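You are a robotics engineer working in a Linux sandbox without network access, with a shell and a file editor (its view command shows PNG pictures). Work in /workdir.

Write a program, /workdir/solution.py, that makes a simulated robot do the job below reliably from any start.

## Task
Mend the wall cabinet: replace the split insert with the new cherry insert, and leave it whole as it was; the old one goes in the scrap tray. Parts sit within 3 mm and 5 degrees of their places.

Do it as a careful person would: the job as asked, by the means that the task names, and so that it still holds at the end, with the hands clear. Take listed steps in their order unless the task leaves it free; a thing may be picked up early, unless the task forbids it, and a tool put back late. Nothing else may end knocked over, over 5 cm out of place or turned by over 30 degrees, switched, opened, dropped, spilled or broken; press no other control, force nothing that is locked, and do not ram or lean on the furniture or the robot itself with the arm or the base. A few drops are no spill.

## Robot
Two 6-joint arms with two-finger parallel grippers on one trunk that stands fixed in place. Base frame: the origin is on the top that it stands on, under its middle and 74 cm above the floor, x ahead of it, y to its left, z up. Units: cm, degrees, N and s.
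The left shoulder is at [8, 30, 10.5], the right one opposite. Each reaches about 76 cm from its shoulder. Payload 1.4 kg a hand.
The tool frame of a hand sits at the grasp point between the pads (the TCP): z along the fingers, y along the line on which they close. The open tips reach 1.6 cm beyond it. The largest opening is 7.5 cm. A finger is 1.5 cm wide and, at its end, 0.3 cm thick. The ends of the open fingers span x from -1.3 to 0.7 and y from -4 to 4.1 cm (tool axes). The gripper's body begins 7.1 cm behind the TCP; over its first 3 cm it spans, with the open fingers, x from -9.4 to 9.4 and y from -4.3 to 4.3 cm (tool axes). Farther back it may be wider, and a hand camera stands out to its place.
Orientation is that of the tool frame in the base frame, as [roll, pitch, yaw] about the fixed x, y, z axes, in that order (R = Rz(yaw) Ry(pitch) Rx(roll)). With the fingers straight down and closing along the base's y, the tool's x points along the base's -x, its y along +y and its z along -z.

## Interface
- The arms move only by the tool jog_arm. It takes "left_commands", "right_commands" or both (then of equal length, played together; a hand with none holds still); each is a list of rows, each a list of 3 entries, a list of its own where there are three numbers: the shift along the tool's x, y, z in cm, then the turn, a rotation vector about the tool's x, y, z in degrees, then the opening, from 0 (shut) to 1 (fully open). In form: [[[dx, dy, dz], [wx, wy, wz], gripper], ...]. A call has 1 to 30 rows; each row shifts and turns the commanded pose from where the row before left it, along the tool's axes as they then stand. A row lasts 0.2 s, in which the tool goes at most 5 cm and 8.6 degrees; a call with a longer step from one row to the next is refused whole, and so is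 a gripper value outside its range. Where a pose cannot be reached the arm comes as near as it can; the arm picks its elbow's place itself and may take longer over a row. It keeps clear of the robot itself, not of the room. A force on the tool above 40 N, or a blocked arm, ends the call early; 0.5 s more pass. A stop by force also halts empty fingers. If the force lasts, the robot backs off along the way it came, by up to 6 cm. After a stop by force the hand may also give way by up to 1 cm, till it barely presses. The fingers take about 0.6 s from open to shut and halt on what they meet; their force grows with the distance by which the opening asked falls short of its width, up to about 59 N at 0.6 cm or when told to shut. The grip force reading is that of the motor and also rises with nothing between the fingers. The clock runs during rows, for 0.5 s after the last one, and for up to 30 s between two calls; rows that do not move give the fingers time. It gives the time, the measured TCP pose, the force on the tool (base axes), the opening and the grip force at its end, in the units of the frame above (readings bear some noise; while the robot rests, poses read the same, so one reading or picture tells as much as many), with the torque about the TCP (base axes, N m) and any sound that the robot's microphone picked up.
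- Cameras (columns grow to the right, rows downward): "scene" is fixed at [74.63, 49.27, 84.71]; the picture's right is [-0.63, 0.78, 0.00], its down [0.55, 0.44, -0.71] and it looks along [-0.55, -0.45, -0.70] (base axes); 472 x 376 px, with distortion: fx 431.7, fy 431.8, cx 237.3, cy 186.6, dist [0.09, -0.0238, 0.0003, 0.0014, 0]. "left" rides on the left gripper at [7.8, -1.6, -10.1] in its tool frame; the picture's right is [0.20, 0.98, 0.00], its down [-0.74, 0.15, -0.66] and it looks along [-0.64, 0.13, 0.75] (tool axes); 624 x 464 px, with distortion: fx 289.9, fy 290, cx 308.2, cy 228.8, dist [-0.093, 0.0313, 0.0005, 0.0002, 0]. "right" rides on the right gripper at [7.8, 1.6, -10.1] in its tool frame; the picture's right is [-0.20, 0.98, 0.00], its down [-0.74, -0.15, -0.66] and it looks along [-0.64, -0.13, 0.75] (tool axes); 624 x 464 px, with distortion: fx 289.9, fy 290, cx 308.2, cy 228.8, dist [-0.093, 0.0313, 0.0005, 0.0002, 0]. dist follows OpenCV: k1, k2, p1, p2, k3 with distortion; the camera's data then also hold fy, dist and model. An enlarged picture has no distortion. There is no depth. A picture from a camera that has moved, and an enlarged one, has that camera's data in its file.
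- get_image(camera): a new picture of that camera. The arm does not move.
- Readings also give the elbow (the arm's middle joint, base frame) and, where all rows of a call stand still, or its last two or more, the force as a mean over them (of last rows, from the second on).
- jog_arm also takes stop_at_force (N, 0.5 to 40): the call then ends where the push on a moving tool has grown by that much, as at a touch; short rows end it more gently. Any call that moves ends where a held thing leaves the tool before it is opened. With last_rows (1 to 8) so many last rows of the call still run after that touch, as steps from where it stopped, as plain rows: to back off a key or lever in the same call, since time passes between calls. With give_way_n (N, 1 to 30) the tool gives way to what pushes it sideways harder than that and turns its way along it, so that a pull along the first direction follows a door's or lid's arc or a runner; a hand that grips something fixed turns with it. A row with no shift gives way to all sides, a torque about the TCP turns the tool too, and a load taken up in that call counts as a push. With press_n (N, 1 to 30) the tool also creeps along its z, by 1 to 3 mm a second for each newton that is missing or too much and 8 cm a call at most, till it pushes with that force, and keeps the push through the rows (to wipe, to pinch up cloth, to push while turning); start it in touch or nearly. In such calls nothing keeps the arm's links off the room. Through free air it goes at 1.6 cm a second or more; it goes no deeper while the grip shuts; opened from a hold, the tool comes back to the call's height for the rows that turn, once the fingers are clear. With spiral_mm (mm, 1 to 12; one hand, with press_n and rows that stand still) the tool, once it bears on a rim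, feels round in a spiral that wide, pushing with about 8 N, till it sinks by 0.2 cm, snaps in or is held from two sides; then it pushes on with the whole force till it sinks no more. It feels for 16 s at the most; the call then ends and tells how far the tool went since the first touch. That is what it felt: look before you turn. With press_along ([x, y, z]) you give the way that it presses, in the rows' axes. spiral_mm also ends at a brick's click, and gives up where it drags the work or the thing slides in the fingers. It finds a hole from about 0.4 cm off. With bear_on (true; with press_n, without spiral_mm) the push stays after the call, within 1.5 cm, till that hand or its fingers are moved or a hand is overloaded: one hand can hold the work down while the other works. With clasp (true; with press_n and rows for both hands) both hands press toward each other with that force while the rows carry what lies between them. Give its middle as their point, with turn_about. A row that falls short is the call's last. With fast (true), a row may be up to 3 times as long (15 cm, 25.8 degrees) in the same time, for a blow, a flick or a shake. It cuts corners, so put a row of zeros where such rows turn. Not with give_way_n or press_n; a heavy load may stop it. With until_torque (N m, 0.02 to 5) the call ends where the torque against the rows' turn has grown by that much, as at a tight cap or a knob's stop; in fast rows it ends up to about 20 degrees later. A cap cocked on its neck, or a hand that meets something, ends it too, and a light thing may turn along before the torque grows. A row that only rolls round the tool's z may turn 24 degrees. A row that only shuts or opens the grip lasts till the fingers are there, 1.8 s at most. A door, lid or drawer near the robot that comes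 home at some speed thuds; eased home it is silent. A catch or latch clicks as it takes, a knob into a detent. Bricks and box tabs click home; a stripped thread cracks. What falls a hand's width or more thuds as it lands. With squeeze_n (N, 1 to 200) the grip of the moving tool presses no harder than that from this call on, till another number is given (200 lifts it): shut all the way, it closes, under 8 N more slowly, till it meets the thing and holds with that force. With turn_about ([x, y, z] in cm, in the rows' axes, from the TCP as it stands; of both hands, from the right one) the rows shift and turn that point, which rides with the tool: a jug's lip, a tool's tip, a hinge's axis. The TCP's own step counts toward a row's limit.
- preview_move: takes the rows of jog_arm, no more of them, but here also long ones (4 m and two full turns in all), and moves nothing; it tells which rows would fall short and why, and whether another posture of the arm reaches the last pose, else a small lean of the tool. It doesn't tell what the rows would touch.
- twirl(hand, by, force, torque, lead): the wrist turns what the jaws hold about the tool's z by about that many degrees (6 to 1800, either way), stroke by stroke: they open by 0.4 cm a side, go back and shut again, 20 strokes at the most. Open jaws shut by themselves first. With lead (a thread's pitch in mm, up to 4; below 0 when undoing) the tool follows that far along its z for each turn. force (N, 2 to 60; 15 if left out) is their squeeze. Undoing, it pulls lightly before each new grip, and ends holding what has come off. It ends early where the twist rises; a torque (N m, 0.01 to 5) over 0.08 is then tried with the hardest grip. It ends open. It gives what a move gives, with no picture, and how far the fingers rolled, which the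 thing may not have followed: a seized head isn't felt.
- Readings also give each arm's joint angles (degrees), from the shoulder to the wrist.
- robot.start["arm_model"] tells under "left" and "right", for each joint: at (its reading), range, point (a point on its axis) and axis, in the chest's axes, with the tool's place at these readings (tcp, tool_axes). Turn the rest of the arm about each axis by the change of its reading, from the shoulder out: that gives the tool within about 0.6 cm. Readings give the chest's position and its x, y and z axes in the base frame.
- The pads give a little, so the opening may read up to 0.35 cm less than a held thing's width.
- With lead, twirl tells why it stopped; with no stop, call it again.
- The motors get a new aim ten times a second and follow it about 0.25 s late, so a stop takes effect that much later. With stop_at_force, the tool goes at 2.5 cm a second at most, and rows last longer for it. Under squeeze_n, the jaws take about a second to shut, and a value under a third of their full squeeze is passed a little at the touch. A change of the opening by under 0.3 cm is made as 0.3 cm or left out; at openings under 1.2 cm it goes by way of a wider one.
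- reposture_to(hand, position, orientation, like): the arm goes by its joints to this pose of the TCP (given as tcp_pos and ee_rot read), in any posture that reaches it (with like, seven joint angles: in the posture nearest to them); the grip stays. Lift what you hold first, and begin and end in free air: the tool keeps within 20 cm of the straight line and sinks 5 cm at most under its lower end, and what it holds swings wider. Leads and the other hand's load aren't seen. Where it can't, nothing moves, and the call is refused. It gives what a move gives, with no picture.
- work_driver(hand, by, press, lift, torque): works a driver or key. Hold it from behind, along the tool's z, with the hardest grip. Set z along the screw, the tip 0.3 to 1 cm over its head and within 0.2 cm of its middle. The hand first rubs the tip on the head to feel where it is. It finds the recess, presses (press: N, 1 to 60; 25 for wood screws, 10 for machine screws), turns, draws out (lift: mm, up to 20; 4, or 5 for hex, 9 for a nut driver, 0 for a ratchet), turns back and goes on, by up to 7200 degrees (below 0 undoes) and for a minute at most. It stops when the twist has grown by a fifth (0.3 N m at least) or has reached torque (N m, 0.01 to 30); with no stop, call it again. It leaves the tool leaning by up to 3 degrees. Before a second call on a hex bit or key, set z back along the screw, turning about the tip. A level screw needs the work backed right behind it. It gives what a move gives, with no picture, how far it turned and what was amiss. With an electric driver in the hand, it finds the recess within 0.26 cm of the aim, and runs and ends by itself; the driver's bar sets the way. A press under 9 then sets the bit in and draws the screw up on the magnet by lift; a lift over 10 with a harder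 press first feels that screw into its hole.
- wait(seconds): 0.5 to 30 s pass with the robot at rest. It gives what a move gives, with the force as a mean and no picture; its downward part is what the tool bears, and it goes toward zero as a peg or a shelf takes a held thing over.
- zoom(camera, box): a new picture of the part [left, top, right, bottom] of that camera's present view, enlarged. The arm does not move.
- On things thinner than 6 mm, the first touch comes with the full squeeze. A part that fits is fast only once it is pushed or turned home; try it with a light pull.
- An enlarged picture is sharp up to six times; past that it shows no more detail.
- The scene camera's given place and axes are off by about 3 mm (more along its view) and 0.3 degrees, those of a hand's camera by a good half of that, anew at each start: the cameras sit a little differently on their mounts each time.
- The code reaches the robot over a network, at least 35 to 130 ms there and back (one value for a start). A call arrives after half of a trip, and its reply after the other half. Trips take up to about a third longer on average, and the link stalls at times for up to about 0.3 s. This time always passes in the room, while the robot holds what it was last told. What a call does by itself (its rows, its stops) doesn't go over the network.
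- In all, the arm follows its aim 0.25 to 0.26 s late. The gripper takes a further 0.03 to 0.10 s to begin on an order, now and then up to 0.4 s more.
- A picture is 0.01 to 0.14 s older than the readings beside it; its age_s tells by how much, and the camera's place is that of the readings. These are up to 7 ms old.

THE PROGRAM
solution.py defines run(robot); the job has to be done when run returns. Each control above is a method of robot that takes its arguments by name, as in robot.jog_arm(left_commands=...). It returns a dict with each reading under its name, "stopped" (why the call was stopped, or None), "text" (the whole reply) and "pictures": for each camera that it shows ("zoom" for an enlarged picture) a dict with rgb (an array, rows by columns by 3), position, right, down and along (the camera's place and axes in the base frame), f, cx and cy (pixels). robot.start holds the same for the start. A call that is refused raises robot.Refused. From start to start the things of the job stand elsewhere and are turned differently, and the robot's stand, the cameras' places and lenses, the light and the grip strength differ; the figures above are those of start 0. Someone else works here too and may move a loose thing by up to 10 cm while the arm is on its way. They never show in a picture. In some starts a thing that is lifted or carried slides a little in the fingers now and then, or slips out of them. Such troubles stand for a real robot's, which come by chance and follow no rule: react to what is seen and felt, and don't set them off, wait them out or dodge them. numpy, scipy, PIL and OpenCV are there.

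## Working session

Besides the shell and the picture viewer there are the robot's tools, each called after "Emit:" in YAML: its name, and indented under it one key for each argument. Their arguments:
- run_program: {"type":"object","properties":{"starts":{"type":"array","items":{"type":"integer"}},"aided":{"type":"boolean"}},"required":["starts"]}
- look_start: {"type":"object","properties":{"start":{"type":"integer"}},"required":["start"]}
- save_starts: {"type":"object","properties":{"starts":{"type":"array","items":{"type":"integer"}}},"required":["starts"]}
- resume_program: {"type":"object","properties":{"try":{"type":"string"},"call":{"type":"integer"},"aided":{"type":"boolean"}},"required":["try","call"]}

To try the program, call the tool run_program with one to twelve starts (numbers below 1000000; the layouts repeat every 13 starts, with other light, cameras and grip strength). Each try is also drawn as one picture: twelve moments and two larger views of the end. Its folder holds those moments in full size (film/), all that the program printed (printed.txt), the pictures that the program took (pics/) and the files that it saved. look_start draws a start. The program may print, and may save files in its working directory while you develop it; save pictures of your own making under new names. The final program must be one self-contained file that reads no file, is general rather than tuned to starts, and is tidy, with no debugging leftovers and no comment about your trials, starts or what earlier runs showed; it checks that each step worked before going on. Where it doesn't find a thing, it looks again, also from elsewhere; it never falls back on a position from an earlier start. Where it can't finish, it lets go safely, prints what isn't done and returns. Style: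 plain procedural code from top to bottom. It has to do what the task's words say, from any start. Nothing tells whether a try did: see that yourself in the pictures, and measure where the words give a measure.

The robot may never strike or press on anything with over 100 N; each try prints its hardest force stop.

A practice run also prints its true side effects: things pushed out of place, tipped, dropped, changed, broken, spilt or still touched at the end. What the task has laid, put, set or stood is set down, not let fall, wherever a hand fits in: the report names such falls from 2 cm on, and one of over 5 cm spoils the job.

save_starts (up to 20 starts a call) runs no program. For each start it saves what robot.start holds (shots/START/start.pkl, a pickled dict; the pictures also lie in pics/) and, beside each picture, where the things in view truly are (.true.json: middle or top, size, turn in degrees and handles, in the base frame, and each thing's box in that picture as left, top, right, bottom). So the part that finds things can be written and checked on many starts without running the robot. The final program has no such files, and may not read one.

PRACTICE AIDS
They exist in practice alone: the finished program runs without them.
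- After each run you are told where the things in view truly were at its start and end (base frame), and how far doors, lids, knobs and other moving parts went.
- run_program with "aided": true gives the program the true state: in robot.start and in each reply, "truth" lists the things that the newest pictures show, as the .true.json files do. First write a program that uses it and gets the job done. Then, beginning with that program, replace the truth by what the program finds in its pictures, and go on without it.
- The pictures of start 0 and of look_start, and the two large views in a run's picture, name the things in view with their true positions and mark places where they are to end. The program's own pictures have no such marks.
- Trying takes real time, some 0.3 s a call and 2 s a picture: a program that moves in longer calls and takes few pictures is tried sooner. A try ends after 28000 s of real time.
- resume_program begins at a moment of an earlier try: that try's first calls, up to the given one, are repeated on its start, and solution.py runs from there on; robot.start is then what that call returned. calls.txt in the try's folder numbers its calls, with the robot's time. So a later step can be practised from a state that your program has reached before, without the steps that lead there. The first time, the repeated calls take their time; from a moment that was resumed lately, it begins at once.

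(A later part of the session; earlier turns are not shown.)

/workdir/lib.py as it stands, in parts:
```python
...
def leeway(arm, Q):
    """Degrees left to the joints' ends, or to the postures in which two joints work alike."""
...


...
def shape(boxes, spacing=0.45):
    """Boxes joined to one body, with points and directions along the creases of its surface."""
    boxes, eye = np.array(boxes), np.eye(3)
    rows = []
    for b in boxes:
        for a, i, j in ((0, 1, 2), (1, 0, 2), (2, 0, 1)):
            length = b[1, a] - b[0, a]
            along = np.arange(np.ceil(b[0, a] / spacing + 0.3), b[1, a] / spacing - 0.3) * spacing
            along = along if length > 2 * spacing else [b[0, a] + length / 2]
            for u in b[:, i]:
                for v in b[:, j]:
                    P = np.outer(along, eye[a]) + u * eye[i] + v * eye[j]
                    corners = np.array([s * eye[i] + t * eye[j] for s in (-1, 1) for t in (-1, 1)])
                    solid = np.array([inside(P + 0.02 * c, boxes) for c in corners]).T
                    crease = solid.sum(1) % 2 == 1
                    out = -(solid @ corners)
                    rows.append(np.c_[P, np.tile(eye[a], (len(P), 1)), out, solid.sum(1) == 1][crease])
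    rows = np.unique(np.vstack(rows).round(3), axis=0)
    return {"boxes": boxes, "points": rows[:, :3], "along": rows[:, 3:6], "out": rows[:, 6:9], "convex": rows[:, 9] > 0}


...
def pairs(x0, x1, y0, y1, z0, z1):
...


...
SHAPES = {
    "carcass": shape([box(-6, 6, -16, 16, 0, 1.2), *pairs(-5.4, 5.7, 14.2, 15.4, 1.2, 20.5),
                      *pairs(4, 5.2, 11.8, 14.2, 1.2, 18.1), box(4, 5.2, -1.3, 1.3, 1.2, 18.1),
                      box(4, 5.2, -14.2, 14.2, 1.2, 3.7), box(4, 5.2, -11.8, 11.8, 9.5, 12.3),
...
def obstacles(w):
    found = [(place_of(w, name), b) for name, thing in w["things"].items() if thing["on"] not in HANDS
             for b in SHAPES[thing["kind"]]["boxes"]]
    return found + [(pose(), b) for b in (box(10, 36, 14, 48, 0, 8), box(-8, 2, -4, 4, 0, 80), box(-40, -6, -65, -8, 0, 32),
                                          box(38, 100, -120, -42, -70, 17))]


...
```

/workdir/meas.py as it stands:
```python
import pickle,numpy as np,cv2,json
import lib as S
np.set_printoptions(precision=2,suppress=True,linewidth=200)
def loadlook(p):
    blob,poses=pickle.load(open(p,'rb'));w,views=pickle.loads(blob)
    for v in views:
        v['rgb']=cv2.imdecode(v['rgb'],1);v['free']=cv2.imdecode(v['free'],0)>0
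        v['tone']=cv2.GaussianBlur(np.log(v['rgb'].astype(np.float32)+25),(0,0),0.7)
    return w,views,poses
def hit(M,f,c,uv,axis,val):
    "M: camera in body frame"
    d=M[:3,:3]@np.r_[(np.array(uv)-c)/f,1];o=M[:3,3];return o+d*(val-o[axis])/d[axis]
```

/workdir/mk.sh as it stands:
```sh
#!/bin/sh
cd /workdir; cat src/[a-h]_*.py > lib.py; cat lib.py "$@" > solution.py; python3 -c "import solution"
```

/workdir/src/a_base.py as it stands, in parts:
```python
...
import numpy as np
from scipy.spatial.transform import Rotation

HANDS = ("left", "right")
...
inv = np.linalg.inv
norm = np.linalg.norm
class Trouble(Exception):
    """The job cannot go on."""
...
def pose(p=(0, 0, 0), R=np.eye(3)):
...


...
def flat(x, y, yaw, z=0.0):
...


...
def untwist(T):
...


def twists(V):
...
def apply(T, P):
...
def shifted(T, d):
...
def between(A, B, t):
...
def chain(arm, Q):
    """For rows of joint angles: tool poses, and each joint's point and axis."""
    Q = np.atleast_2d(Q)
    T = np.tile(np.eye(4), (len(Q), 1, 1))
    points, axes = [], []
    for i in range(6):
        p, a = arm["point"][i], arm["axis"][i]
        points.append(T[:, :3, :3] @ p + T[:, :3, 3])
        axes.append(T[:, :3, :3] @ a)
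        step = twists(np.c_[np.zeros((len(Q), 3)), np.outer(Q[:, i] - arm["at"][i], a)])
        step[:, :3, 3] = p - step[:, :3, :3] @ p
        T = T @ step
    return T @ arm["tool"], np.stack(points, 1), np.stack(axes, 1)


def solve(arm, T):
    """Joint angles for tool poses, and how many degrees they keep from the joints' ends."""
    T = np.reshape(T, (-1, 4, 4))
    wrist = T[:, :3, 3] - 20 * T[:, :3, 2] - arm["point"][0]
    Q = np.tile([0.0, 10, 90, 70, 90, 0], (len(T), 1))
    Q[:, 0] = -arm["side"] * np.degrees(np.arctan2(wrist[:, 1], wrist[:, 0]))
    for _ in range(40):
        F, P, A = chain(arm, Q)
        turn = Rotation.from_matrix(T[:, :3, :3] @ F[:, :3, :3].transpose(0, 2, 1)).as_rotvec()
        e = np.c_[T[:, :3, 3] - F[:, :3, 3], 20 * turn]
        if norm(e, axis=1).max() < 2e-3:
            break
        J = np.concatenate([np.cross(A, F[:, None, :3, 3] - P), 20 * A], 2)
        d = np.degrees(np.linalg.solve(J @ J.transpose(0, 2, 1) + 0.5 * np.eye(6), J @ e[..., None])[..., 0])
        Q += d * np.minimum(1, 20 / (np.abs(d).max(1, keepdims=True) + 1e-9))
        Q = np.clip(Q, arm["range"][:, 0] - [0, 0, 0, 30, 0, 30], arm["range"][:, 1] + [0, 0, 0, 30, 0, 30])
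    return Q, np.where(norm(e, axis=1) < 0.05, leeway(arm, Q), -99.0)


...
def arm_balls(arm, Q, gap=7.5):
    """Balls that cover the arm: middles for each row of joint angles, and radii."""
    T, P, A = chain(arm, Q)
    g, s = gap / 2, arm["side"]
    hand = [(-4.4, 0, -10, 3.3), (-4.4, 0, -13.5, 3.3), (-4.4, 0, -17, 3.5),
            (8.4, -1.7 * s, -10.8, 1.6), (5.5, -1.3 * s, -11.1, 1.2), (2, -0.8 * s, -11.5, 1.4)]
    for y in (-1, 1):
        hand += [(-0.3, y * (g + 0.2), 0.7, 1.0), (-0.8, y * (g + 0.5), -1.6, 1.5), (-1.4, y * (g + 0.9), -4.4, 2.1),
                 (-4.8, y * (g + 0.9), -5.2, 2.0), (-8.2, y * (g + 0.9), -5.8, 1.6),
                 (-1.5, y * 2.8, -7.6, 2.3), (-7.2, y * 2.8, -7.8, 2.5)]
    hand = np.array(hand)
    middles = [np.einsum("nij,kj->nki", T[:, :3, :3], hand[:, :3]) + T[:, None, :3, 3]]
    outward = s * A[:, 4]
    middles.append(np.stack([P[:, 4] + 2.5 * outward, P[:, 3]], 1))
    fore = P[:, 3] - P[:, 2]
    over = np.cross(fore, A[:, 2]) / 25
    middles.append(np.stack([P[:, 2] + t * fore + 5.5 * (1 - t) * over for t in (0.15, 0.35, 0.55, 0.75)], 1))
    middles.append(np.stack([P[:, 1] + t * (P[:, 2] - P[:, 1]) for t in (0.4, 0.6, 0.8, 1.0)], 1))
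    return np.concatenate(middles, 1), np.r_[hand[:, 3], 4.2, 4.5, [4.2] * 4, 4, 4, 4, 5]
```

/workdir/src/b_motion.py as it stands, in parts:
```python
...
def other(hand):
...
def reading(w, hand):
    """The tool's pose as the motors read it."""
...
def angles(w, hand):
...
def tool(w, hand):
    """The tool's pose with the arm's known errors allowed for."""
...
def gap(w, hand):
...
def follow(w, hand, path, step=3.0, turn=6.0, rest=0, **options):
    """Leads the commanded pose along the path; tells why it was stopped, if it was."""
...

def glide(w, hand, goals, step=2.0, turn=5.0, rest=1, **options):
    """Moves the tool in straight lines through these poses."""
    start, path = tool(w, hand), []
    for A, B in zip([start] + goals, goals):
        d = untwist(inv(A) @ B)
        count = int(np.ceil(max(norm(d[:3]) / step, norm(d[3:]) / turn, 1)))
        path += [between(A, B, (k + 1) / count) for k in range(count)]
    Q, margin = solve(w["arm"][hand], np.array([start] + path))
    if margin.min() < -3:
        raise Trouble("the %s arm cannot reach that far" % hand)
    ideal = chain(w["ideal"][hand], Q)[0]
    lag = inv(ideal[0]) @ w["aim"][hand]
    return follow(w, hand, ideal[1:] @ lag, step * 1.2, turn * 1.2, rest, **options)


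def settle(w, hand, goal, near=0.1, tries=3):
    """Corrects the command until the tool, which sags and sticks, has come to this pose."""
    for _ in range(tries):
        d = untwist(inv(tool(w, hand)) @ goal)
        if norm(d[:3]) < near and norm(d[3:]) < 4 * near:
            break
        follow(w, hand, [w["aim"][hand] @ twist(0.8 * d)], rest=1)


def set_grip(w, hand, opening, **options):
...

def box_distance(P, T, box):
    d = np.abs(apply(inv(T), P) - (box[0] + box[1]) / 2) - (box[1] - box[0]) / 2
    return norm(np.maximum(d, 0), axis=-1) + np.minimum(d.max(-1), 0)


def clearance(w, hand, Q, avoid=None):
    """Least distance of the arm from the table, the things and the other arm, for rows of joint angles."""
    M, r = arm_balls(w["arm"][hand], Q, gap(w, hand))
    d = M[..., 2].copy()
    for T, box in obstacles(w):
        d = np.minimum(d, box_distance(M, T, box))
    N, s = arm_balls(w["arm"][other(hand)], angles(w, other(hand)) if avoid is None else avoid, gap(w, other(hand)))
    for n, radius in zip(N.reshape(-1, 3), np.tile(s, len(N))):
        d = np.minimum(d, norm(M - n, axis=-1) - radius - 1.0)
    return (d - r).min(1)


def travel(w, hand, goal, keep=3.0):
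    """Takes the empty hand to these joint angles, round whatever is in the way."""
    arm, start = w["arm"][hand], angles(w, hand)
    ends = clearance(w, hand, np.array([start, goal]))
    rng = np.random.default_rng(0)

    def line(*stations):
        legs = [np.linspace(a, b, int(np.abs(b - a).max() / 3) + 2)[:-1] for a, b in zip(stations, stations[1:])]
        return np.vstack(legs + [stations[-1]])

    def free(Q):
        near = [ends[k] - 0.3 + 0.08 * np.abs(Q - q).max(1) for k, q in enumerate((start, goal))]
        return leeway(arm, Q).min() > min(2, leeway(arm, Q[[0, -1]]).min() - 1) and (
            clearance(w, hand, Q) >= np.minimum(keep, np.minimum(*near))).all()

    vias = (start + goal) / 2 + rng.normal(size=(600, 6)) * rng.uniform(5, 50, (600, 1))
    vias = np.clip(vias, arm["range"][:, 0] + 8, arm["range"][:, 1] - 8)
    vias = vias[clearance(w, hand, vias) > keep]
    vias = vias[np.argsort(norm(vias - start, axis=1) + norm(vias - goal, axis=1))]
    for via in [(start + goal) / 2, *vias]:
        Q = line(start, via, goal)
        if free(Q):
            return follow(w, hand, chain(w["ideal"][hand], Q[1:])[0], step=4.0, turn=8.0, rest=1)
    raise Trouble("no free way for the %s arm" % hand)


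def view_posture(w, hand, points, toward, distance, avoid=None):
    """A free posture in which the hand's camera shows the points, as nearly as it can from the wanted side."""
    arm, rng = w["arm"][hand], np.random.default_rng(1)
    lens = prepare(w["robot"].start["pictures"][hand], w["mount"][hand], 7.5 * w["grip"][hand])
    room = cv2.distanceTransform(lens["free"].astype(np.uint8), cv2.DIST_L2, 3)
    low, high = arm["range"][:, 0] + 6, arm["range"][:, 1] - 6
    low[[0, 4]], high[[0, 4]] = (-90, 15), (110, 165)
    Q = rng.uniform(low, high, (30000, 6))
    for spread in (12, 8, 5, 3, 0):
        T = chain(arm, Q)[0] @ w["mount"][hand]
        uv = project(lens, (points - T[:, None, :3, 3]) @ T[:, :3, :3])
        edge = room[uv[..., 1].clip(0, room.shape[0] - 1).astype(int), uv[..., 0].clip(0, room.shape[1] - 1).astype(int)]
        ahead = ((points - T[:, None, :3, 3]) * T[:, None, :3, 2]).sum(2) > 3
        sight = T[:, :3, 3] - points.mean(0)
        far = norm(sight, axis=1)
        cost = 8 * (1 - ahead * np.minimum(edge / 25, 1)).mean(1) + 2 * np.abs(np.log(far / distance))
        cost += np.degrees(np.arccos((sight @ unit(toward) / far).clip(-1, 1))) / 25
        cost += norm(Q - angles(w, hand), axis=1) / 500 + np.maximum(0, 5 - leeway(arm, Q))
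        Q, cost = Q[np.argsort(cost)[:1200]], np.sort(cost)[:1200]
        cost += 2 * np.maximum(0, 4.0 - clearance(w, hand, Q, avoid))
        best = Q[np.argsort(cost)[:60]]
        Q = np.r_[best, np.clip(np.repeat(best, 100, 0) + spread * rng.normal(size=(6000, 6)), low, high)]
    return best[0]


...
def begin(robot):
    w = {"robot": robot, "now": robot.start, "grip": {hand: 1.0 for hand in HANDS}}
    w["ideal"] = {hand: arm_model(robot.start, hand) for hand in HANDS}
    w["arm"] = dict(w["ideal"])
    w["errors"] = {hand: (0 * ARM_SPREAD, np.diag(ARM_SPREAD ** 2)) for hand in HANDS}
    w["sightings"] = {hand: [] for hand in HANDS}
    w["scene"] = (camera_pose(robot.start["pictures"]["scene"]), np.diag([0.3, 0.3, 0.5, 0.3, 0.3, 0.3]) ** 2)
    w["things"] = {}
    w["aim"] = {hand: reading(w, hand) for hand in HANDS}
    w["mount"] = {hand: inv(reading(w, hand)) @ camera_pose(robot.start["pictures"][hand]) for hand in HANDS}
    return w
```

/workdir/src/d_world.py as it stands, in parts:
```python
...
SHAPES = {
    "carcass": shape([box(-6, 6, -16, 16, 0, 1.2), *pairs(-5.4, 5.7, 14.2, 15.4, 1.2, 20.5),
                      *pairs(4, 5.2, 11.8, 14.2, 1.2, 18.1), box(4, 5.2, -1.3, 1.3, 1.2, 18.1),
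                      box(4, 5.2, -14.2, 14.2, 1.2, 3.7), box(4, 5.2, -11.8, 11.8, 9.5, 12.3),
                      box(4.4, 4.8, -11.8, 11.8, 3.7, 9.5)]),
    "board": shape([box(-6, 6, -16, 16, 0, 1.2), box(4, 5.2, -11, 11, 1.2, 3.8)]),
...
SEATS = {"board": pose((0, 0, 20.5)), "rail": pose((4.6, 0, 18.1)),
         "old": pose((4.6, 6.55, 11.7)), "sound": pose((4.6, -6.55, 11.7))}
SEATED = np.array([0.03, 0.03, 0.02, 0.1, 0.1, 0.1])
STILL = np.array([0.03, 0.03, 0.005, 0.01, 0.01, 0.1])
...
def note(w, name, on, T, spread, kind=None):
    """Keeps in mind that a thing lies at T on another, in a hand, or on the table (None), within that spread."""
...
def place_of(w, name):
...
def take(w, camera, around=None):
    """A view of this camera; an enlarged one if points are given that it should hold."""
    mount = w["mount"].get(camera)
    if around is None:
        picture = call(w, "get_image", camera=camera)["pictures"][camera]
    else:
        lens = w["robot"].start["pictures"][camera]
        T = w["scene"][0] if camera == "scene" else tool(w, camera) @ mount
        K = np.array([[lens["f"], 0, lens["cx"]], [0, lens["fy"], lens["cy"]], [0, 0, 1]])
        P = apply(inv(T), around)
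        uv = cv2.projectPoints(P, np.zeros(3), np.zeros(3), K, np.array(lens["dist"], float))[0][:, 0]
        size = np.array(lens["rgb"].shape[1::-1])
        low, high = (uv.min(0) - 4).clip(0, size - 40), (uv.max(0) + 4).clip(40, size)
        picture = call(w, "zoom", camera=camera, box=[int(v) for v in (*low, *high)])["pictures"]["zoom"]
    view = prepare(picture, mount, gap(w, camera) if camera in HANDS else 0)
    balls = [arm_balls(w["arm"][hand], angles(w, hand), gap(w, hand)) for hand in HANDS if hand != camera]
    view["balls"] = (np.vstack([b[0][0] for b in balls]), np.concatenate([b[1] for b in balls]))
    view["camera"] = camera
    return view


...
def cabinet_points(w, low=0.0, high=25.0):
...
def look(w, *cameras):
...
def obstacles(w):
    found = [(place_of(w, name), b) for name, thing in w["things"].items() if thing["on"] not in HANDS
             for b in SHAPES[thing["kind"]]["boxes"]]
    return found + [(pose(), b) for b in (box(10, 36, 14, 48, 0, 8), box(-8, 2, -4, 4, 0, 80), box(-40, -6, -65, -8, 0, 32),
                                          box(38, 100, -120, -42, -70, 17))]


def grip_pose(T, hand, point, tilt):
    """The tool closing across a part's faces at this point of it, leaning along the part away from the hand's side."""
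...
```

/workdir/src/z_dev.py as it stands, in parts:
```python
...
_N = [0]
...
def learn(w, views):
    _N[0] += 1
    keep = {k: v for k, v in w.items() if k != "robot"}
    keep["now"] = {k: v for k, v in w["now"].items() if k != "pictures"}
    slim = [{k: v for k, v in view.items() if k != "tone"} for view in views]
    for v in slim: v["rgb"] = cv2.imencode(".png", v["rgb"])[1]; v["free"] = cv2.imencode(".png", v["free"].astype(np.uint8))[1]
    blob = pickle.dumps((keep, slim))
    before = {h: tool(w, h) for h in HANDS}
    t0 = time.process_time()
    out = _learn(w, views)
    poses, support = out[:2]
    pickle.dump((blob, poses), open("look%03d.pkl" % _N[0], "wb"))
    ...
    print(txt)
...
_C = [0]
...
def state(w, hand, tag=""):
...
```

View /workdir/v/m.png

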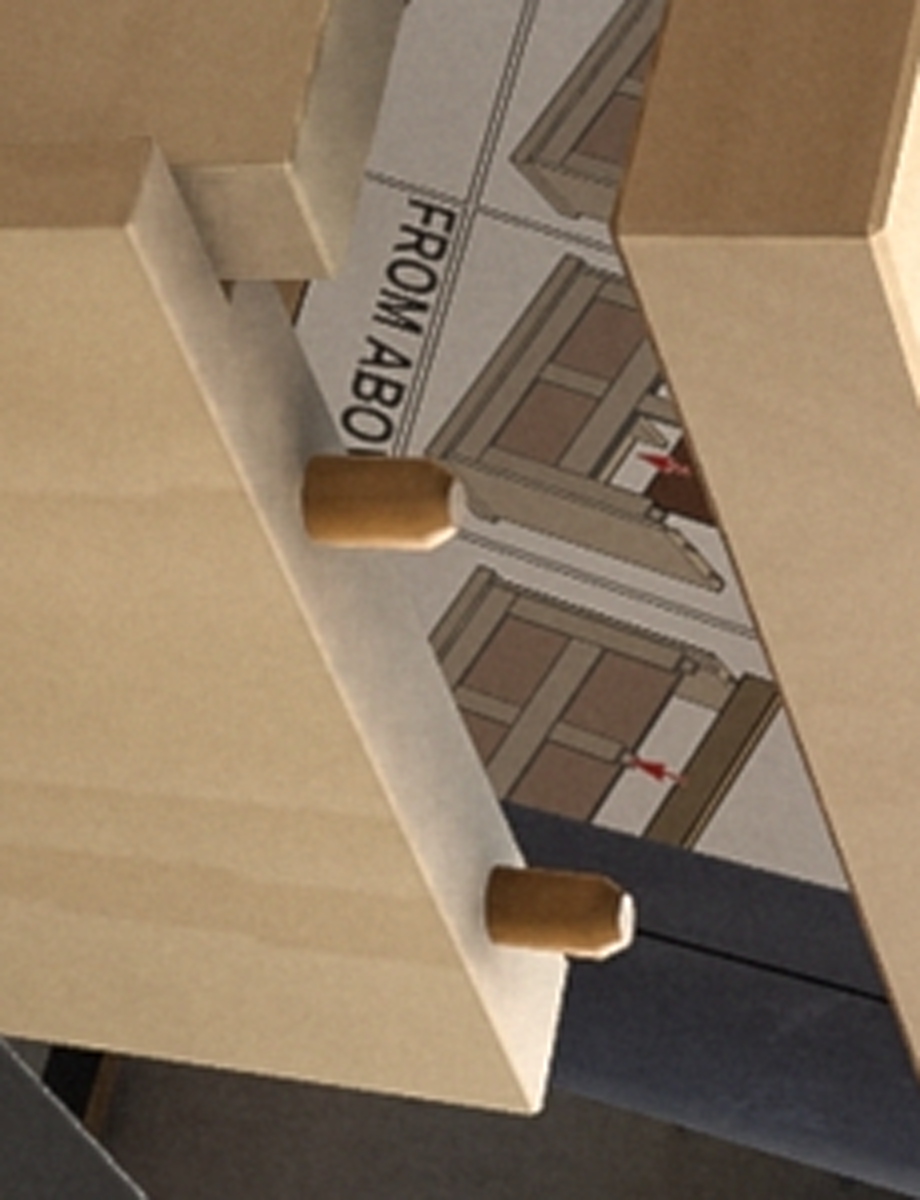

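```bash
cd /workdir; python3 - <<'E'
import re
p='src/a_base.py';s=open(p).read()
s=s.replace('''def solve(arm, T):
    """Joint angles for tool poses, and how many degrees they keep from the joints' ends."""''','''def solve(arm, T, near=None):
    """Joint angles for tool poses, and how many degrees they keep from the joints' ends."""''')
s=s.replace('''    for _ in range(40):
        F, P, A = chain(arm, Q)''','''    Q = Q if near is None else np.tile(near, (len(T), 1))
    for _ in range(40):
        F, P, A = chain(arm, Q)''')
open(p,'w').write(s)
p='src/b_motion.py';s=open(p).read()
a=s.index('def glide');b=s.index('def settle')
s=s[:a]+'''def lead(w, hand, Q, step, turn, rest=1, **options):
    """Leads the arm through rows of joint angles, with the command as far ahead of it as it is now."""
    ideal = w["ideal"][hand]
    now, aimed = solve(ideal, np.array([reading(w, hand), w["aim"][hand]]), angles(w, hand))[0]
    return follow(w, hand, chain(ideal, Q + aimed - now)[0], step, turn, rest, **options)


def glide(w, hand, goals, step=2.0, turn=5.0, rest=1, **options):
    """Moves the tool in straight lines through these poses."""
    start, path = tool(w, hand), []
    for A, B in zip([start] + goals, goals):
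        d = untwist(inv(A) @ B)
        count = int(np.ceil(max(norm(d[:3]) / step, norm(d[3:]) / turn, 1)))
        path += [between(A, B, (k + 1) / count) for k in range(count)]
    Q, margin = solve(w["arm"][hand], np.array(path), angles(w, hand))
    if margin.min() < -3:
        raise Trouble("the %s arm cannot reach that far" % hand)
    return lead(w, hand, Q, step * 1.2, turn * 1.2, rest, **options)


'''+s[b:]
a=s.index('def clearance');b=s.index('def travel')
s=s[:a]+'''def load_points(w, hand):
    """Points all over what the hand holds, in the tool's frame."""
    held = [apply(thing["at"], SHAPES[thing["kind"]]["points"][::5]) for thing in w["things"].values() if thing["on"] == hand]
    return np.vstack(held + [np.zeros((0, 3))])


def balls(w, hand, Q):
    """Balls that cover the arm and, after them, what it holds."""
    M, r = arm_balls(w["arm"][hand], Q, gap(w, hand))
    T, P = chain(w["arm"][hand], Q)[0], load_points(w, hand)
    return np.concatenate([M, np.einsum("nij,kj->nki", T[:, :3, :3], P) + T[:, None, :3, 3]], 1), np.r_[r, np.zeros(len(P))]


def clearance(w, hand, Q):
    """Least distance of the arm and its load from the table, the things and the other arm, for rows of joint angles."""
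    M, r = balls(w, hand, Q)
    d = M[..., 2].copy()
    for T, box in obstacles(w):
        d = np.minimum(d, box_distance(M, T, box))
    N, s = balls(w, other(hand), angles(w, other(hand)))
    for n, radius in zip(N[0], s):
        d = np.minimum(d, norm(M - n, axis=-1) - radius - 1.0)
    load = r == 0
    for k in np.flatnonzero(r >= 4) if load.any() else []:
        d[:, load] = np.minimum(d[:, load], norm(M[:, load] - M[:, k, None], axis=-1) - r[k])
    foot = norm((M[:, load] - w["arm"][hand]["point"][0])[..., :2], axis=-1)
    d[:, load] = np.minimum(d[:, load], np.maximum(foot - 8, M[:, load, 2] - 15))
    return (d - r).min(1)


'''+s[b:]
s=s.replace('Takes the empty hand to','Takes the hand to')
s=s.replace('return follow(w, hand, chain(w["ideal"][hand], Q[1:])[0], step=4.0, turn=8.0, rest=1)','return lead(w, hand, Q[1:], *((2.5, 5.0) if len(load_points(w, hand)) else (4.0, 8.0)))')
s=s.replace(', distance, avoid=None):',', distance):').replace('clearance(w, hand, Q, avoid)','clearance(w, hand, Q)')
s=s.replace('w["robot"].start["pictures"][hand]','w["lens"][hand]').replace('"now": robot.start, ','"now": robot.start, "lens": robot.start["pictures"], ')
open(p,'w').write(s)
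p='src/d_world.py';s=open(p).read()
s=s.replace('w["robot"].start["pictures"][camera]','w["lens"][camera]')
s=s.replace('''box(10, 36, 14, 48, 0, 8), box(-8''','''box(10, 36, 14, 48, 0, 2.5), box(10, 36, -43, -32, 0, 1.5), box(-8''')
open(p,'w').write(s)
p='src/z_dev.py';s=open(p).read()
s=s.replace('keep = {k: v for k, v in w.items() if k != "robot"}\n','keep = {k: v for k, v in w.items() if k not in ("robot", "lens")}\n')
s+='''
def checkpoint(w, tag):
    keep = {k: v for k, v in w.items() if k != "robot"}
    keep["now"] = {k: v for k, v in w["now"].items() if k != "pictures"}
    pickle.dump((keep, _C[0], _N[0]), open("cp_%s.pkl" % tag, "wb")); print("== checkpoint", tag, "call", _C[0], "t", w["now"]["t"])
def restore(robot, path):
    w, _C[0], _N[0] = pickle.load(open("/workdir/runs/" + path, "rb")); w["robot"] = robot
    return w
def truth(w, *keys):
    print("    truth", [(t["name"][:14], t.get("centre"), t.get("yaw"), t.get("tilt")) for t in w.get("truth", []) if any(k in t["name"] for k in keys)])
def view_from(w, hand, az, el, d, pts=None):
    C=place_of(w,'carcass');s=w['arm'][hand]['side'];a=np.radians(az*s);e=np.radians(el)
    q=view_posture(w,hand,cabinet_points(w,8,22) if pts is None else apply(C,pts),C[:3,:3]@np.array([np.cos(a)*np.cos(e),np.sin(a)*np.cos(e),np.sin(e)]),d)
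    travel(w,hand,q)
'''
open(p,'w').write(s)
E
cat > src/x_open.py <<'E'

def go(w,h,T):
    Q,m=solve(w['arm'][h],T);print('margin',m,Q.round());assert m[0]>0;travel(w,h,Q[0]);settle(w,h,T,0.2)
def pick(w,h,name,point,tilt,lift,above=3.5,opening=4):
    set_grip(w,h,opening)
    go(w,h,shifted(grip_pose(place_of(w,name),h,point,tilt),(0,0,above)));look(w,h,other(h),'scene')
    G=grip_pose(place_of(w,name),h,point,tilt);glide(w,h,[G]);settle(w,h,G);state(w,h,'at')
    set_grip(w,h,0);state(w,h,'shut');look(w,h,other(h),'scene')
    note(w,name,h,inv(tool(w,h))@place_of(w,name),[.1,.1,.1,.5,.5,.5])
    G=tool(w,h)
    for z in np.arange(0.5,lift+.01,1.0):
        settle(w,h,shifted(G,(0,0,z)),0.15,2);state(w,h,'lift')
    look(w,h,other(h),'scene')
def put(w,h,name,T,opening=4):
    G=T@inv(w['things'][name]['at'])
    go(w,h,shifted(G,(0,0,3)));state(w,h,'over')
    glide(w,h,[shifted(G,(0,0,.3))]);state(w,h,'near')
    Q=solve(w['arm'][h],shifted(G,(0,0,-.3)))[0];follow(w,h,chain(w['ideal'][h],Q)[0],.5,1,1);state(w,h,'down')
    note(w,name,None,T,[.3,.3,.1,.2,.2,1.5])
    set_grip(w,h,opening);glide(w,h,[shifted(tool(w,h),(0,0,6))])
def run(robot):
    w=begin(robot)
    t=[t for t in robot.start['truth'] if t['name']=='wall cabinet carcass'][0]
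    note(w,'carcass',None,flat(*t['centre'][:2],t['yaw']-90),STILL,'carcass')
    for n in SEATS: note(w,n,'carcass',SEATS[n],SEATED,n if n in SHAPES else 'insert')
    for az,el,d in((30,20,35),(80,40,35),(110,25,35)):
        for hand in HANDS: view_from(w,hand,az,el,d)
        look(w,'left','right','scene')
    view_from(w,'left',45,15,32);look(w,'left')
    h='right'
    pick(w,h,'board',(4.6,0,2.85),42,3.5)
    checkpoint(w,'lifted')
    P=flat(18,-52,-90)
    put(w,h,'board',P);look(w,h,'scene');truth(w,'board','carcass')
    checkpoint(w,'parked')
    pick(w,h,'rail',(0,0,2.0),35,4.5);truth(w,'rail','carcass','insert')
    checkpoint(w,'rail')
    put(w,h,'rail',place_of(w,'board')@pose((-1.5,0,1.2)));look(w,h,'scene');truth(w,'board','rail')
    checkpoint(w,'open')
    top=[(4.6,y,z) for y in (0,15) for z in (17,21)]
    view_from(w,'left',40,55,20,top);view_from(w,'right',10,50,22,top);look(w,'left','right','scene')
    C=place_of(w,'carcass')
    for c in ('left','right'):
        for y in (0,13): take(w,c,apply(C,[(x,y+d,z) for x in (3,6) for d in (-2.5,2.5) for z in (17.5,21)]))
E
./mk.sh src/z_dev.py src/x_open.py
```

```text
(no output)
```

Emit:
run_program:
  starts: [0]
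  aided: true

```text
start 0: the program crashed; ended at 101 s after 49 calls; force stops 0; side effects: wc top is still touched; picture: runs/008_start0/film.png
truly, at the start (base frame, cm): wall cabinet carcass middle [18.6, -2.9, 10.7], turned 97.0 degrees; long rail middle [23.2, -2.4, 2.2], turned 97.0 degrees; long rail middle [23.2, -2.4, 19.6], turned 97.0 degrees; tenoned rail middle [23.2, -2.4, 10.9], turned 97.0 degrees; long stile middle [24.8, -15.5, 10.9], turned -83.0 degrees; short muntin middle [23.2, -2.4, 6.6], turned 97.0 degrees; long stile middle [21.6, 10.7, 10.9], turned 97.0 degrees; short muntin middle [23.2, -2.4, 15.2], turned 97.0 degrees; cherry insert middle [24.0, -8.9, 6.5], turned 97.0 degrees; cherry insert middle [22.4, 4.1, 6.5], turned 97.0 degrees; cherry insert middle [24.0, -8.9, 15.1], turned 97.0 degrees; cherry insert middle [29.0, 22.2, 3.7], turned 90.0 degrees; cabinet top board middle [18.6, -2.9, 22.4], turned 97.0 degrees; split insert middle [22.4, 4.1, 15.1], turned 97.0 degrees; scrap tray top [21.7, 36.5, 0.4], turned 90.0 degrees; scrap tray middle [21.7, 36.5, 1.1], turned 90.0 degrees
truly, at the end (base frame, cm): wall cabinet carcass middle [18.6, -3.0, 10.7], turned 97.0 degrees; long rail middle [23.2, -2.4, 2.2], turned 97.0 degrees; long rail middle [23.2, -2.4, 19.6], turned 97.0 degrees; tenoned rail middle [23.2, -2.4, 10.9], turned 97.0 degrees; long stile middle [24.8, -15.5, 10.9], turned -83.0 degrees; short muntin middle [23.2, -2.4, 6.6], turned 97.0 degrees; long stile middle [21.6, 10.7, 10.9], turned 97.0 degrees; short muntin middle [23.2, -2.4, 15.2], turned 97.0 degrees; cherry insert middle [24.0, -8.9, 6.5], turned 97.0 degrees; cherry insert middle [22.4, 4.1, 6.5], turned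 97.0 degrees; cherry insert middle [24.0, -8.9, 15.1], turned 97.0 degrees; cherry insert middle [29.0, 22.2, 3.7], turned 90.0 degrees; cabinet top board middle [18.6, -2.9, 25.7], turned 97.0 degrees; split insert middle [22.4, 4.1, 15.1], turned 97.0 degrees; scrap tray top [21.7, 36.5, 0.4], turned 90.0 degrees; scrap tray middle [21.7, 36.5, 1.1], turned 90.0 degrees
 d[-0.   0.1  0.  -0.2 -0.2  0.1]
margin [14.22] [[ 47.  -2.  78.  74.  58. -42.]]
look005 t=84 c31 2.0s | r boa:171/0.86 d[-0.4 -0.2 -0.1  0.8 -0.1  0.1] | l car:548/0.71 boa:239/0.85 rai:35/0.98 d[ 0.  -0.  -0.  -0.2 -0.   0.1] | s car:579/0.65 boa:423/0.57 rai:53/0.99
   at c35 right tcp [ 4.51  0.03 23.51] lag [0.08 0.26 0.48] [ 0.44 -0.75 -0.5 ] F [1.0, 0.8, 2.1] gap 4.0 q [ 47.  -6.  91.  65.  58. -43.]
   shut c36 right tcp [ 4.69  0.06 23.53] lag [0.25 0.31 0.5 ] [ 0.73 -0.85 -0.94] F [-0.4, 0.6, 0.7] gap 1.18 q [ 47.  -6.  91.  65.  58. -43.]
look006 t=92 c39 2.0s | r boa:118/0.78 d[ 0.1 -0.1 -0.1 -0.1 -0.1  0.2] | l car:551/0.72 boa:233/0.82 rai:35/0.98 d[ 0.  -0.  -0.  -0.  -0.1  0.1] | s car:583/0.65 boa:398/0.59 rai:53/0.99
   lift c41 right tcp [ 4.79 -0.12 23.58] lag [ 0.33  0.28 -0.17] [ 0.5  -0.39 -1.  ] F [-0.4, -0.7, -3.4] gap 1.18 q [ 46.  -6.  90.  66.  58. -43.]
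   lift c43 right tcp [ 4.86 -0.23 24.41] lag [ 0.5   0.16 -1.3 ] [-0.06  1.59  0.  ] F [-0.9, 2.2, -5.5] gap 1.18 q [ 46.  -5.  87.  68.  58. -43.]
   lift c45 right tcp [ 4.52 -0.46 25.98] lag [ 0.03 -0.64 -1.18] [-0.35  2.71  0.83] F [-0.4, 0.4, -3.6] gap 1.18 q [ 46.  -4.  83.  71.  58. -43.]
   lift c46 right tcp [ 4.75 -0.11 26.91] lag [ 0.1  -0.54 -1.09] [0.02 2.34 0.59] F [-0.3, -0.3, -4.1] gap 1.18 q [ 47.  -4.  80.  72.  58. -43.]
look007 t=101 c49 1.8s | r boa:111/0.81 d[ 0.2 -0.  -0.1  0.1  0.1  0.1] | l car:563/0.73 boa:303/0.63 rai:146/0.75 d[ 0.  -0.  -0.  -0.  -0.1  0.1] | s car:646/0.61 boa:407/0.78 rai:209/0.90
== checkpoint lifted call 49 t 100.8
margin [29.72] [[-81.   0. 123.  48.  48. -79.]]
Traceback (most recent call last):
  File "solution.py", line 895, in run
    put(w,h,'board',P);look(w,h,'scene');truth(w,'board','carcass')
    ~~~^^^^^^^^^^^^^^^
  File "solution.py", line 877, in put
    go(w,h,shifted(G,(0,0,3)));state(w,h,'over')
    ~~^^^^^^^^^^^^^^^^^^^^^^^^
  File "solution.py", line 864, in go
    Q,m=solve(w['arm'][h],T);print('margin',m,Q.round());assert m[0]>0;travel(w,h,Q[0]);settle(w,h,T,0.2)
                                                                       ~~~~~~^^^^^^^^^^
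  File "solution.py", line 328, in travel
    raise Trouble("no free way for the %s arm" % hand)
<run_path>.Trouble: no free way for the right arm
```

```bash
cd /workdir; python3 - <<'E'
from meas import *
from lib import *
w,_,_=pickle.load(open('runs/008_start0/cp_lifted.pkl','rb'))
h='right';G=flat(18,-52,-90)@inv(w['things']['board']['at'])
q=solve(w['arm'][h],shifted(G,(0,0,3)))[0][0];s=angles(w,h)
Q=np.linspace(s,q,15);print(clearance(w,h,Q));print(leeway(w['arm'][h],Q))
M,r=balls(w,h,Q)
print(M.shape)
for T,b in obstacles(w): print(b.ravel(),(box_distance(M,T,b)-r).min(1))
print(M[...,2].min(1));print(chain(w['arm'][h],Q)[0][:,:3,3])
E
```

```text
[ 2.87  1.36 -0.31 -0.52 -0.31  2.39  5.56  4.34  0.83 -0.08 -1.88 -4.45 -3.91 -0.17  3.  ]
[15.7  17.41 19.12 20.83 22.54 24.25 25.96 27.67 29.38 31.09 32.57 31.86 31.15 30.44 29.72]
(15, 156, 3)
[ -6.  -16.    0.    6.   16.    1.2] [19.28 19.27 19.29 18.11 16.69 15.28 14.45 14.49 15.39 16.94 18.96 20.37 20.55 20.72 20.89]
[ -5.4 -15.4   1.2   5.7 -14.2  20.5] [ 3.37  1.95  0.49 -0.27 -0.31  2.39  5.56  8.77 10.16 10.44 10.74 11.05 11.35 11.65 11.92]
[-5.4 14.2  1.2  5.7 15.4 20.5] [ 3.53  2.05  3.91  8.74 14.67 20.55 26.24 31.64 36.73 37.71 37.98 38.24 38.47 38.67 38.83]
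[  4.  -14.2   1.2   5.2 -11.8  18.1] [ 5.84  5.61  5.09  1.71  0.34  3.48  6.72  9.98 13.22 16.37 18.81 19.11 19.42 19.74 20.05]
[ 4.  11.8  1.2  5.2 14.2 18.1] [ 6.01  4.33  3.35  7.34 13.09 18.92 24.51 29.82 34.8  38.67 38.97 39.26 39.53 39.78 40.  ]
[ 4.  -1.3  1.2  5.2  1.3 18.1] [ 5.92  6.34  2.95  2.18  6.23 10.75 15.21 19.59 23.79 27.47 27.77 28.07 28.37 28.65 28.91]
[  4.  -14.2   1.2   5.2  14.2   3.7] [20.2  18.72 17.07 15.65 14.23 13.13 12.96 13.77 15.42 17.59 20.04 22.57 24.98 25.24 25.49]
[  4.  -11.8   9.5   5.2  11.8  12.3] [11.63 10.21  8.47  7.06  5.75  6.27  8.65 11.82 15.18 18.5  21.56 21.85 22.15 22.44 22.73]
[  4.4 -11.8   3.7   4.8  11.8   9.5] [14.45 13.01 11.28  9.87  8.56  8.54 10.07 12.61 15.56 18.71 21.8  23.21 23.49 23.78 24.06]
[ -0.6 -14.6   0.    0.6  14.6   3. ] [ 2.87  1.36 -0.31 -0.52  0.25  3.42  6.89 10.42 13.93 17.44 18.37 18.68 18.99 19.31 19.63]
[-0.2  -5.75  0.    0.2   5.75  6.9 ] [ 5.51  3.98  2.19  2.9   7.55 12.26 16.91 21.41 25.73 29.36 29.66 29.96 30.25 30.53 30.79]
[-0.2  -5.75  0.    0.2   5.75  6.9 ] [ 5.42  5.49  3.03  0.79  1.58  4.89  8.28 11.65 15.   18.24 20.16 20.47 20.78 21.1  21.41]
[10.  14.   0.  36.  48.   2.5] [21.57 20.19 19.26 19.2  20.36 22.76 26.18 30.46 35.13 39.87 44.5  45.18 45.38 45.56 45.7 ]
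[ 10.  -43.    0.   36.  -32.    1.5] [16.02 15.97 15.92 15.88 15.84 15.2  13.58 12.   10.35  8.69  7.08  5.59  4.16  2.79  3.35]
[-8. -4.  0.  2.  4. 80.] [ 9.61 14.82 18.96 21.04 21.17 21.35 21.56 21.79 22.05 22.31 22.57 22.82 23.05 23.25 23.4 ]
[-40. -65.   0.  -6.  -8.  32.] [7.92 8.06 8.21 8.36 8.51 8.64 8.74 8.81 8.84 8.82 8.75 8.63 8.45 8.21 7.93]
[  38. -120.  -70.  100.  -42.   17.] [27.81 23.73 19.43 15.06 10.89  7.65  6.06  4.34  0.83 -0.08 -1.88 -4.45 -3.91 -0.17  4.  ]
[21.   21.   20.77 19.17 17.58 16.   14.44 12.89 11.37  9.88  8.42  7.    5.62  4.29  3.  ]
[[ 23.3   -2.4   26.92]
 [ 27.6   -5.3   25.45]
 [ 31.35  -8.9   23.97]
 [ 34.43 -13.09  22.46]
 [ 36.75 -17.74  20.94]
 [ 38.25 -22.68  19.4 ]
 [ 38.87 -27.78  17.86]
 [ 38.64 -32.87  16.32]
 [ 37.55 -37.78  14.78]
 [ 35.69 -42.38  13.26]
 [ 33.11 -46.53  11.74]
 [ 29.94 -50.12  10.25]
 [ 26.3  -53.07   8.78]
 [ 22.31 -55.3    7.35]
 [ 18.13 -56.8    5.95]]
```

```bash
cd /workdir; python3 - <<'E'
p='src/b_motion.py';s=open(p).read()
a=s.index('def travel');b=s.index('def view_posture')
s=s[:a]+'''def route(w, hand, goal, keep=3.0):
    """Rows of joint angles that lead to the goal, round whatever is in the way."""
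    arm, rng = w["arm"][hand], np.random.default_rng(0)
    ends = np.array([angles(w, hand), goal])
    tight, slack = clearance(w, hand, ends), min(2, leeway(arm, ends).min() - 1)

    def free(Q):
        need = (tight - 0.3 + 0.08 * np.abs(Q[:, None] - ends).max(2)).min(1)
        return (leeway(arm, Q) > slack) & (clearance(w, hand, Q) >= np.minimum(keep, need))

    def line(a, b):
        return np.linspace(a, b, int(np.abs(b - a).max() / 2.5) + 2)[1:]

    if free(line(*ends)).all():
        return line(*ends)
    t = np.clip(rng.uniform(-0.2, 1.2, (900, 1)) + 0.25 * rng.normal(size=(900, 6)), 0, 1)
    nodes = ends[0] + t * (ends[1] - ends[0]) + rng.normal(size=(900, 6)) * rng.uniform(2, 30, (900, 1))
    nodes = np.r_[ends, nodes[free(nodes)][:300]]
    length = norm((nodes[:, None] - nodes) * [1, 1, 1, 1, 0.7, 0.5], axis=2)
    length, checked = 8 + length + length ** 2 / 300, set()
    while len(checked) < 1200:
        before = dijkstra(length, indices=1, return_predecessors=True)[1]
        if before[0] < 0:
            break
        legs = [(0, before[0])]
        while legs[-1][1] != 1:
            legs.append((legs[-1][1], before[legs[-1][1]]))
        for a, b in set(legs) - checked:
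            checked.add((a, b))
            if not free(line(nodes[a], nodes[b])).all():
                length[a, b] = length[b, a] = 0
        if all(length[a, b] for a, b in legs):
            return np.vstack([line(nodes[a], nodes[b]) for a, b in legs])
    raise Trouble("no free way for the %s arm" % hand)


def travel(w, hand, goal):
    """Takes the hand to these joint angles."""
    return lead(w, hand, route(w, hand, goal), *((2.5, 5.0) if len(load_points(w, hand)) else (4.0, 8.0)))


'''+s[b:]
open(p,'w').write(s)
p='src/a_base.py';s=open(p).read()
s=s.replace('from scipy.spatial','from scipy.sparse.csgraph import dijkstra\nfrom scipy.spatial')
open(p,'w').write(s)
p='src/x_open.py';s=open(p).read()
a=s.index('    w=begin(robot)');b=s.index("    P=flat")
s=s[:a]+"    w=restore(robot,'008_start0/cp_lifted.pkl');h='right'\n"+s[b:]
open('src/x_two.py','w').write(s)
E
./mk.sh src/z_dev.py src/x_two.py; python3 - <<'E'
from meas import *
from lib import *
import time
w,_,_=pickle.load(open('runs/008_start0/cp_lifted.pkl','rb'))
h='right';G=flat(18,-52,-90)@inv(w['things']['board']['at'])
q=solve(w['arm'][h],shifted(G,(0,0,3)))[0][0];t=time.time();Q=route(w,h,q);print(time.time()-t,len(Q))
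print(np.c_[Q,chain(w['arm'][h],Q)[0][:,:3,3],clearance(w,h,Q)][::4])
E
```

```text
11.75664758682251 68
[[ 44.2   -3.45  80.06  72.06  57.66 -43.04  24.52  -3.06  27.02   3.15]
 [ 34.62  -3.24  79.51  71.1   57.49 -43.2   29.12  -6.25  27.41   3.32]
 [ 25.03  -3.03  78.96  70.15  57.31 -43.37  33.17 -10.23  27.81   3.26]
 [ 15.44  -2.83  78.41  69.19  57.14 -43.53  36.53 -14.91  28.22   3.04]
 [  5.85  -2.62  77.85  68.24  56.97 -43.69  39.07 -20.16  28.63   4.29]
 [ -3.67  -2.45  78.24  66.93  56.79 -43.66  40.67 -25.79  28.58   7.03]
 [-12.98  -2.37  81.43  64.59  56.6  -43.04  41.19 -31.49  27.12   8.13]
 [-22.29  -2.29  84.62  62.25  56.4  -42.41  40.71 -37.21  25.63   5.59]
 [-31.74  -3.52  87.07  59.79  56.28 -44.59  39.16 -43.02  25.34   5.35]
 [-41.33  -6.08  88.77  57.21  56.24 -49.56  36.51 -48.68  26.34   6.09]
 [-50.91  -8.63  90.48  54.63  56.19 -54.53  32.89 -53.78  27.42   5.13]
 [-60.5  -11.18  92.19  52.05  56.15 -59.5   28.43 -58.13  28.56   5.62]
 [-70.09 -13.73  93.9   49.47  56.11 -64.47  23.28 -61.59  29.76   6.  ]
 [-77.79 -14.73  96.99  47.36  56.1  -70.59  18.79 -63.95  29.04   5.35]
 [-79.81 -11.07 104.21  46.65  56.2  -80.19  17.51 -64.85  22.4    4.51]
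 [-81.84  -7.41 111.42  45.95  56.31 -89.78  16.11 -64.48  15.91   4.88]
 [-81.52  -3.08 117.96  47.06  52.03 -85.68  17.04 -60.81   9.68   3.25]]
```

```bash
cd /workdir; python3 - <<'E'
p='src/b_motion.py';s=open(p).read()
a=s.index('def box_distance');b=s.index('def route')
s=s[:a]+'''def box_distance(P, T, box):
    d = np.abs((P - apply(T, box.mean(0))) @ T[:3, :3]) - (box[1] - box[0]) / 2
    x, y, z = np.moveaxis(d, -1, 0)
    return np.sqrt((np.maximum(d, 0) ** 2) @ np.ones(3)) + np.minimum(np.maximum(np.maximum(x, y), z), 0)


def load_points(w, hand):
    """Points all round what the hand holds, in the tool's frame."""
    held = [apply(thing["at"], SHAPES[thing["kind"]]["hull"]) for thing in w["things"].values() if thing["on"] == hand]
    return np.vstack(held + [np.zeros((0, 3))])


def balls(w, hand, Q):
    """Balls that cover the arm and, after them, what it holds."""
    M, r, T = arm_balls(w["arm"][hand], Q, gap(w, hand))
    P = load_points(w, hand)
    return np.concatenate([M, P @ T[:, :3, :3].transpose(0, 2, 1) + T[:, None, :3, 3]], 1), np.r_[r, np.zeros(len(P))]


def surroundings(w, hand):
    return obstacles(w), balls(w, other(hand), angles(w, other(hand)))


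def clearance(w, hand, Q, around=None):
    """Least distance of the arm and its load from the table, the things and the other arm, for rows of joint angles."""
    boxes, (N, s) = around or surroundings(w, hand)
    M, r = balls(w, hand, Q)
    d = np.minimum(M[..., 2], (cdist(M.reshape(-1, 3), N[0]) - s - 1.0).min(1).reshape(M.shape[:2]))
    for T, box in boxes:
        d = np.minimum(d, box_distance(M, T, box))
    load = r == 0
    if load.any():
        links = (norm(M[:, load, None] - M[:, None, r >= 4], axis=-1) - r[r >= 4]).min(2)
        foot = norm((M[:, load] - w["arm"][hand]["point"][0])[..., :2], axis=-1)
        d[:, load] = np.min([d[:, load], links, np.maximum(foot - 8, M[:, load, 2] - 15)], axis=0)
    return (d - r).min(1)


'''+s[b:]
s=s.replace('''    tight, slack = clearance(w, hand, ends), min(''','''    around = surroundings(w, hand)
    tight, slack = clearance(w, hand, ends, around), min(''').replace('(clearance(w, hand, Q) >= np.minimum(keep','(clearance(w, hand, Q, around) >= np.minimum(keep')
s=s.replace('''        for a, b in set(legs) - checked:
            checked.add((a, b))
            if not free(line(nodes[a], nodes[b])).all():
                length[a, b] = length[b, a] = 0
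''','''        for a, b in set(legs) - checked:
            checked.add((a, b))
            if not free(line(nodes[a], nodes[b])).all():
                length[a, b] = length[b, a] = 0
                length[[a, b]] *= 1.05
                length[:, [a, b]] *= 1.05
''')
open(p,'w').write(s)
p='src/a_base.py';s=open(p).read()
s=s.replace('from scipy.spatial.t','from scipy.spatial.distance import cdist\nfrom scipy.spatial.t')
s=s.replace('''        step = twists(np.c_[np.zeros((len(Q), 3)), np.outer(Q[:, i] - arm["at"][i], a)])
        step[:, :3, 3] = p - step[:, :3, :3] @ p
        T = T @ step
''','''        K, turn = np.zeros((4, 4)), np.radians(Q[:, i] - arm["at"][i])[:, None, None]
        K[:3, :3] = [[0, -a[2], a[1]], [a[2], 0, -a[0]], [-a[1], a[0], 0]]
        K[:3, 3] = -K[:3, :3] @ p
        T = T @ (np.eye(4) + np.sin(turn) * K + (1 - np.cos(turn)) * (K @ K))
''')
s=s.replace('middles for each row of joint angles, and radii."""','middles for each row of joint angles, radii, and the tool\'s poses."""')
s=s.replace('np.r_[hand[:, 3], 4.2, 4.5, [4.2] * 4, 4, 4, 4, 5]','np.r_[hand[:, 3], 4.2, 4.5, [4.2] * 4, 4, 4, 4, 5], T')
open(p,'w').write(s)
p='src/c_vision.py';s=open(p).read()
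s=s.replace('''    return {"boxes": boxes, "points"''','''    bounds = np.array([boxes.min((0, 1)), boxes.max((0, 1))])
    hull = np.stack(np.meshgrid(*[np.linspace(a, b, int((b - a) / 5) + 2) for a, b in bounds.T]), -1).reshape(-1, 3)
    return {"boxes": boxes, "bounds": bounds, "hull": hull, "points"''')
open(p,'w').write(s)
p='src/d_world.py';s=open(p).read()
s=s.replace('''[(place_of(w, name), b) for name, thing in w["things"].items() if thing["on"] not in HANDS
             for b in SHAPES[thing["kind"]]["boxes"]]''','''[(place_of(w, name), SHAPES[thing["kind"]]["bounds"]) for name, thing in w["things"].items() if thing["on"] not in HANDS]''')
s=s.replace('*pairs(-5.4, 5.7, 14.2, 15.4, 1.2, 20.5),','*pairs(-5.4, 5.7, 14.2, 15.4, 1.2, 20.5),\n                      *pairs(1.65, 2.15, 14.55, 15.05, 20.5, 21.25), *pairs(-3.55, -3.05, 14.55, 15.05, 20.5, 21.25),')
open(p,'w').write(s)
E
./mk.sh src/z_dev.py src/x_two.py; python3 - <<'E'
from meas import *
from lib import *
import time
w,_,_=pickle.load(open('runs/008_start0/cp_lifted.pkl','rb'))
h='right';G=flat(18,-52,-90)@inv(w['things']['board']['at'])
q=solve(w['arm'][h],shifted(G,(0,0,3)))[0][0];t=time.time();Q=route(w,h,q);print(time.time()-t,len(Q))
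print(np.c_[Q,chain(w['arm'][h],Q)[0][:,:3,3],clearance(w,h,Q)][::4])
t=time.time();print(view_posture(w,'left',cabinet_points(w,8,22),(1,1,1),30),time.time()-t)
E
```

```text
0.7596724033355713 72
[[ 44.73  -3.73  78.51  69.83  59.46 -43.27  25.41  -2.48  28.28   2.59]
 [ 37.23  -4.64  71.74  59.97  66.5  -44.37  33.25  -4.47  35.06   4.33]
 [ 29.17  -4.61  66.83  52.12  72.31 -45.28  39.33  -9.    40.88   7.49]
 [ 19.45  -1.74  67.53  50.32  74.38 -45.64  44.47 -14.93  39.12   8.18]
 [  9.72   1.13  68.22  48.52  76.45 -46.01  48.4  -22.01  37.24   8.  ]
 [ -0.01   4.01  68.91  46.73  78.53 -46.37  50.88 -29.97  35.26   8.02]
 [ -9.73   6.88  69.61  44.93  80.6  -46.74  51.72 -38.51  33.17   6.84]
 [-19.46   9.75  70.3   43.13  82.67 -47.1   50.81 -47.25  30.99   4.43]
 [-29.2   10.2   71.55  42.59  82.66 -47.79  47.39 -54.75  29.88   3.95]
 [-38.94   8.23  73.36  43.3   80.55 -48.82  42.16 -60.37  29.91   4.42]
 [-48.69   6.25  75.16  44.02  78.44 -49.84  36.22 -64.95  29.91   4.86]
 [-58.43   4.28  76.96  44.73  76.33 -50.86  29.79 -68.41  29.9    5.28]
 [-68.18   2.3   78.77  45.44  74.22 -51.89  23.06 -70.72  29.86   5.79]
 [-77.92   0.33  80.57  46.16  72.11 -52.91  16.24 -71.89  29.81   7.09]
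 [-82.55  -0.54  86.32  46.73  68.31 -56.45  13.64 -71.24  26.39   4.47]
 [-82.05  -0.31  96.02  47.16  62.82 -62.51  15.1  -68.72  19.94   4.48]
 [-81.55  -0.07 105.72  47.6   57.33 -68.57  16.38 -65.14  14.12   3.94]
 [-81.06   0.17 115.42  48.03  51.84 -74.63  17.45 -60.64   9.1    3.84]]
[-16.88  -9.15 115.98  78.39  32.59 112.  ] 0.47942447662353516
```

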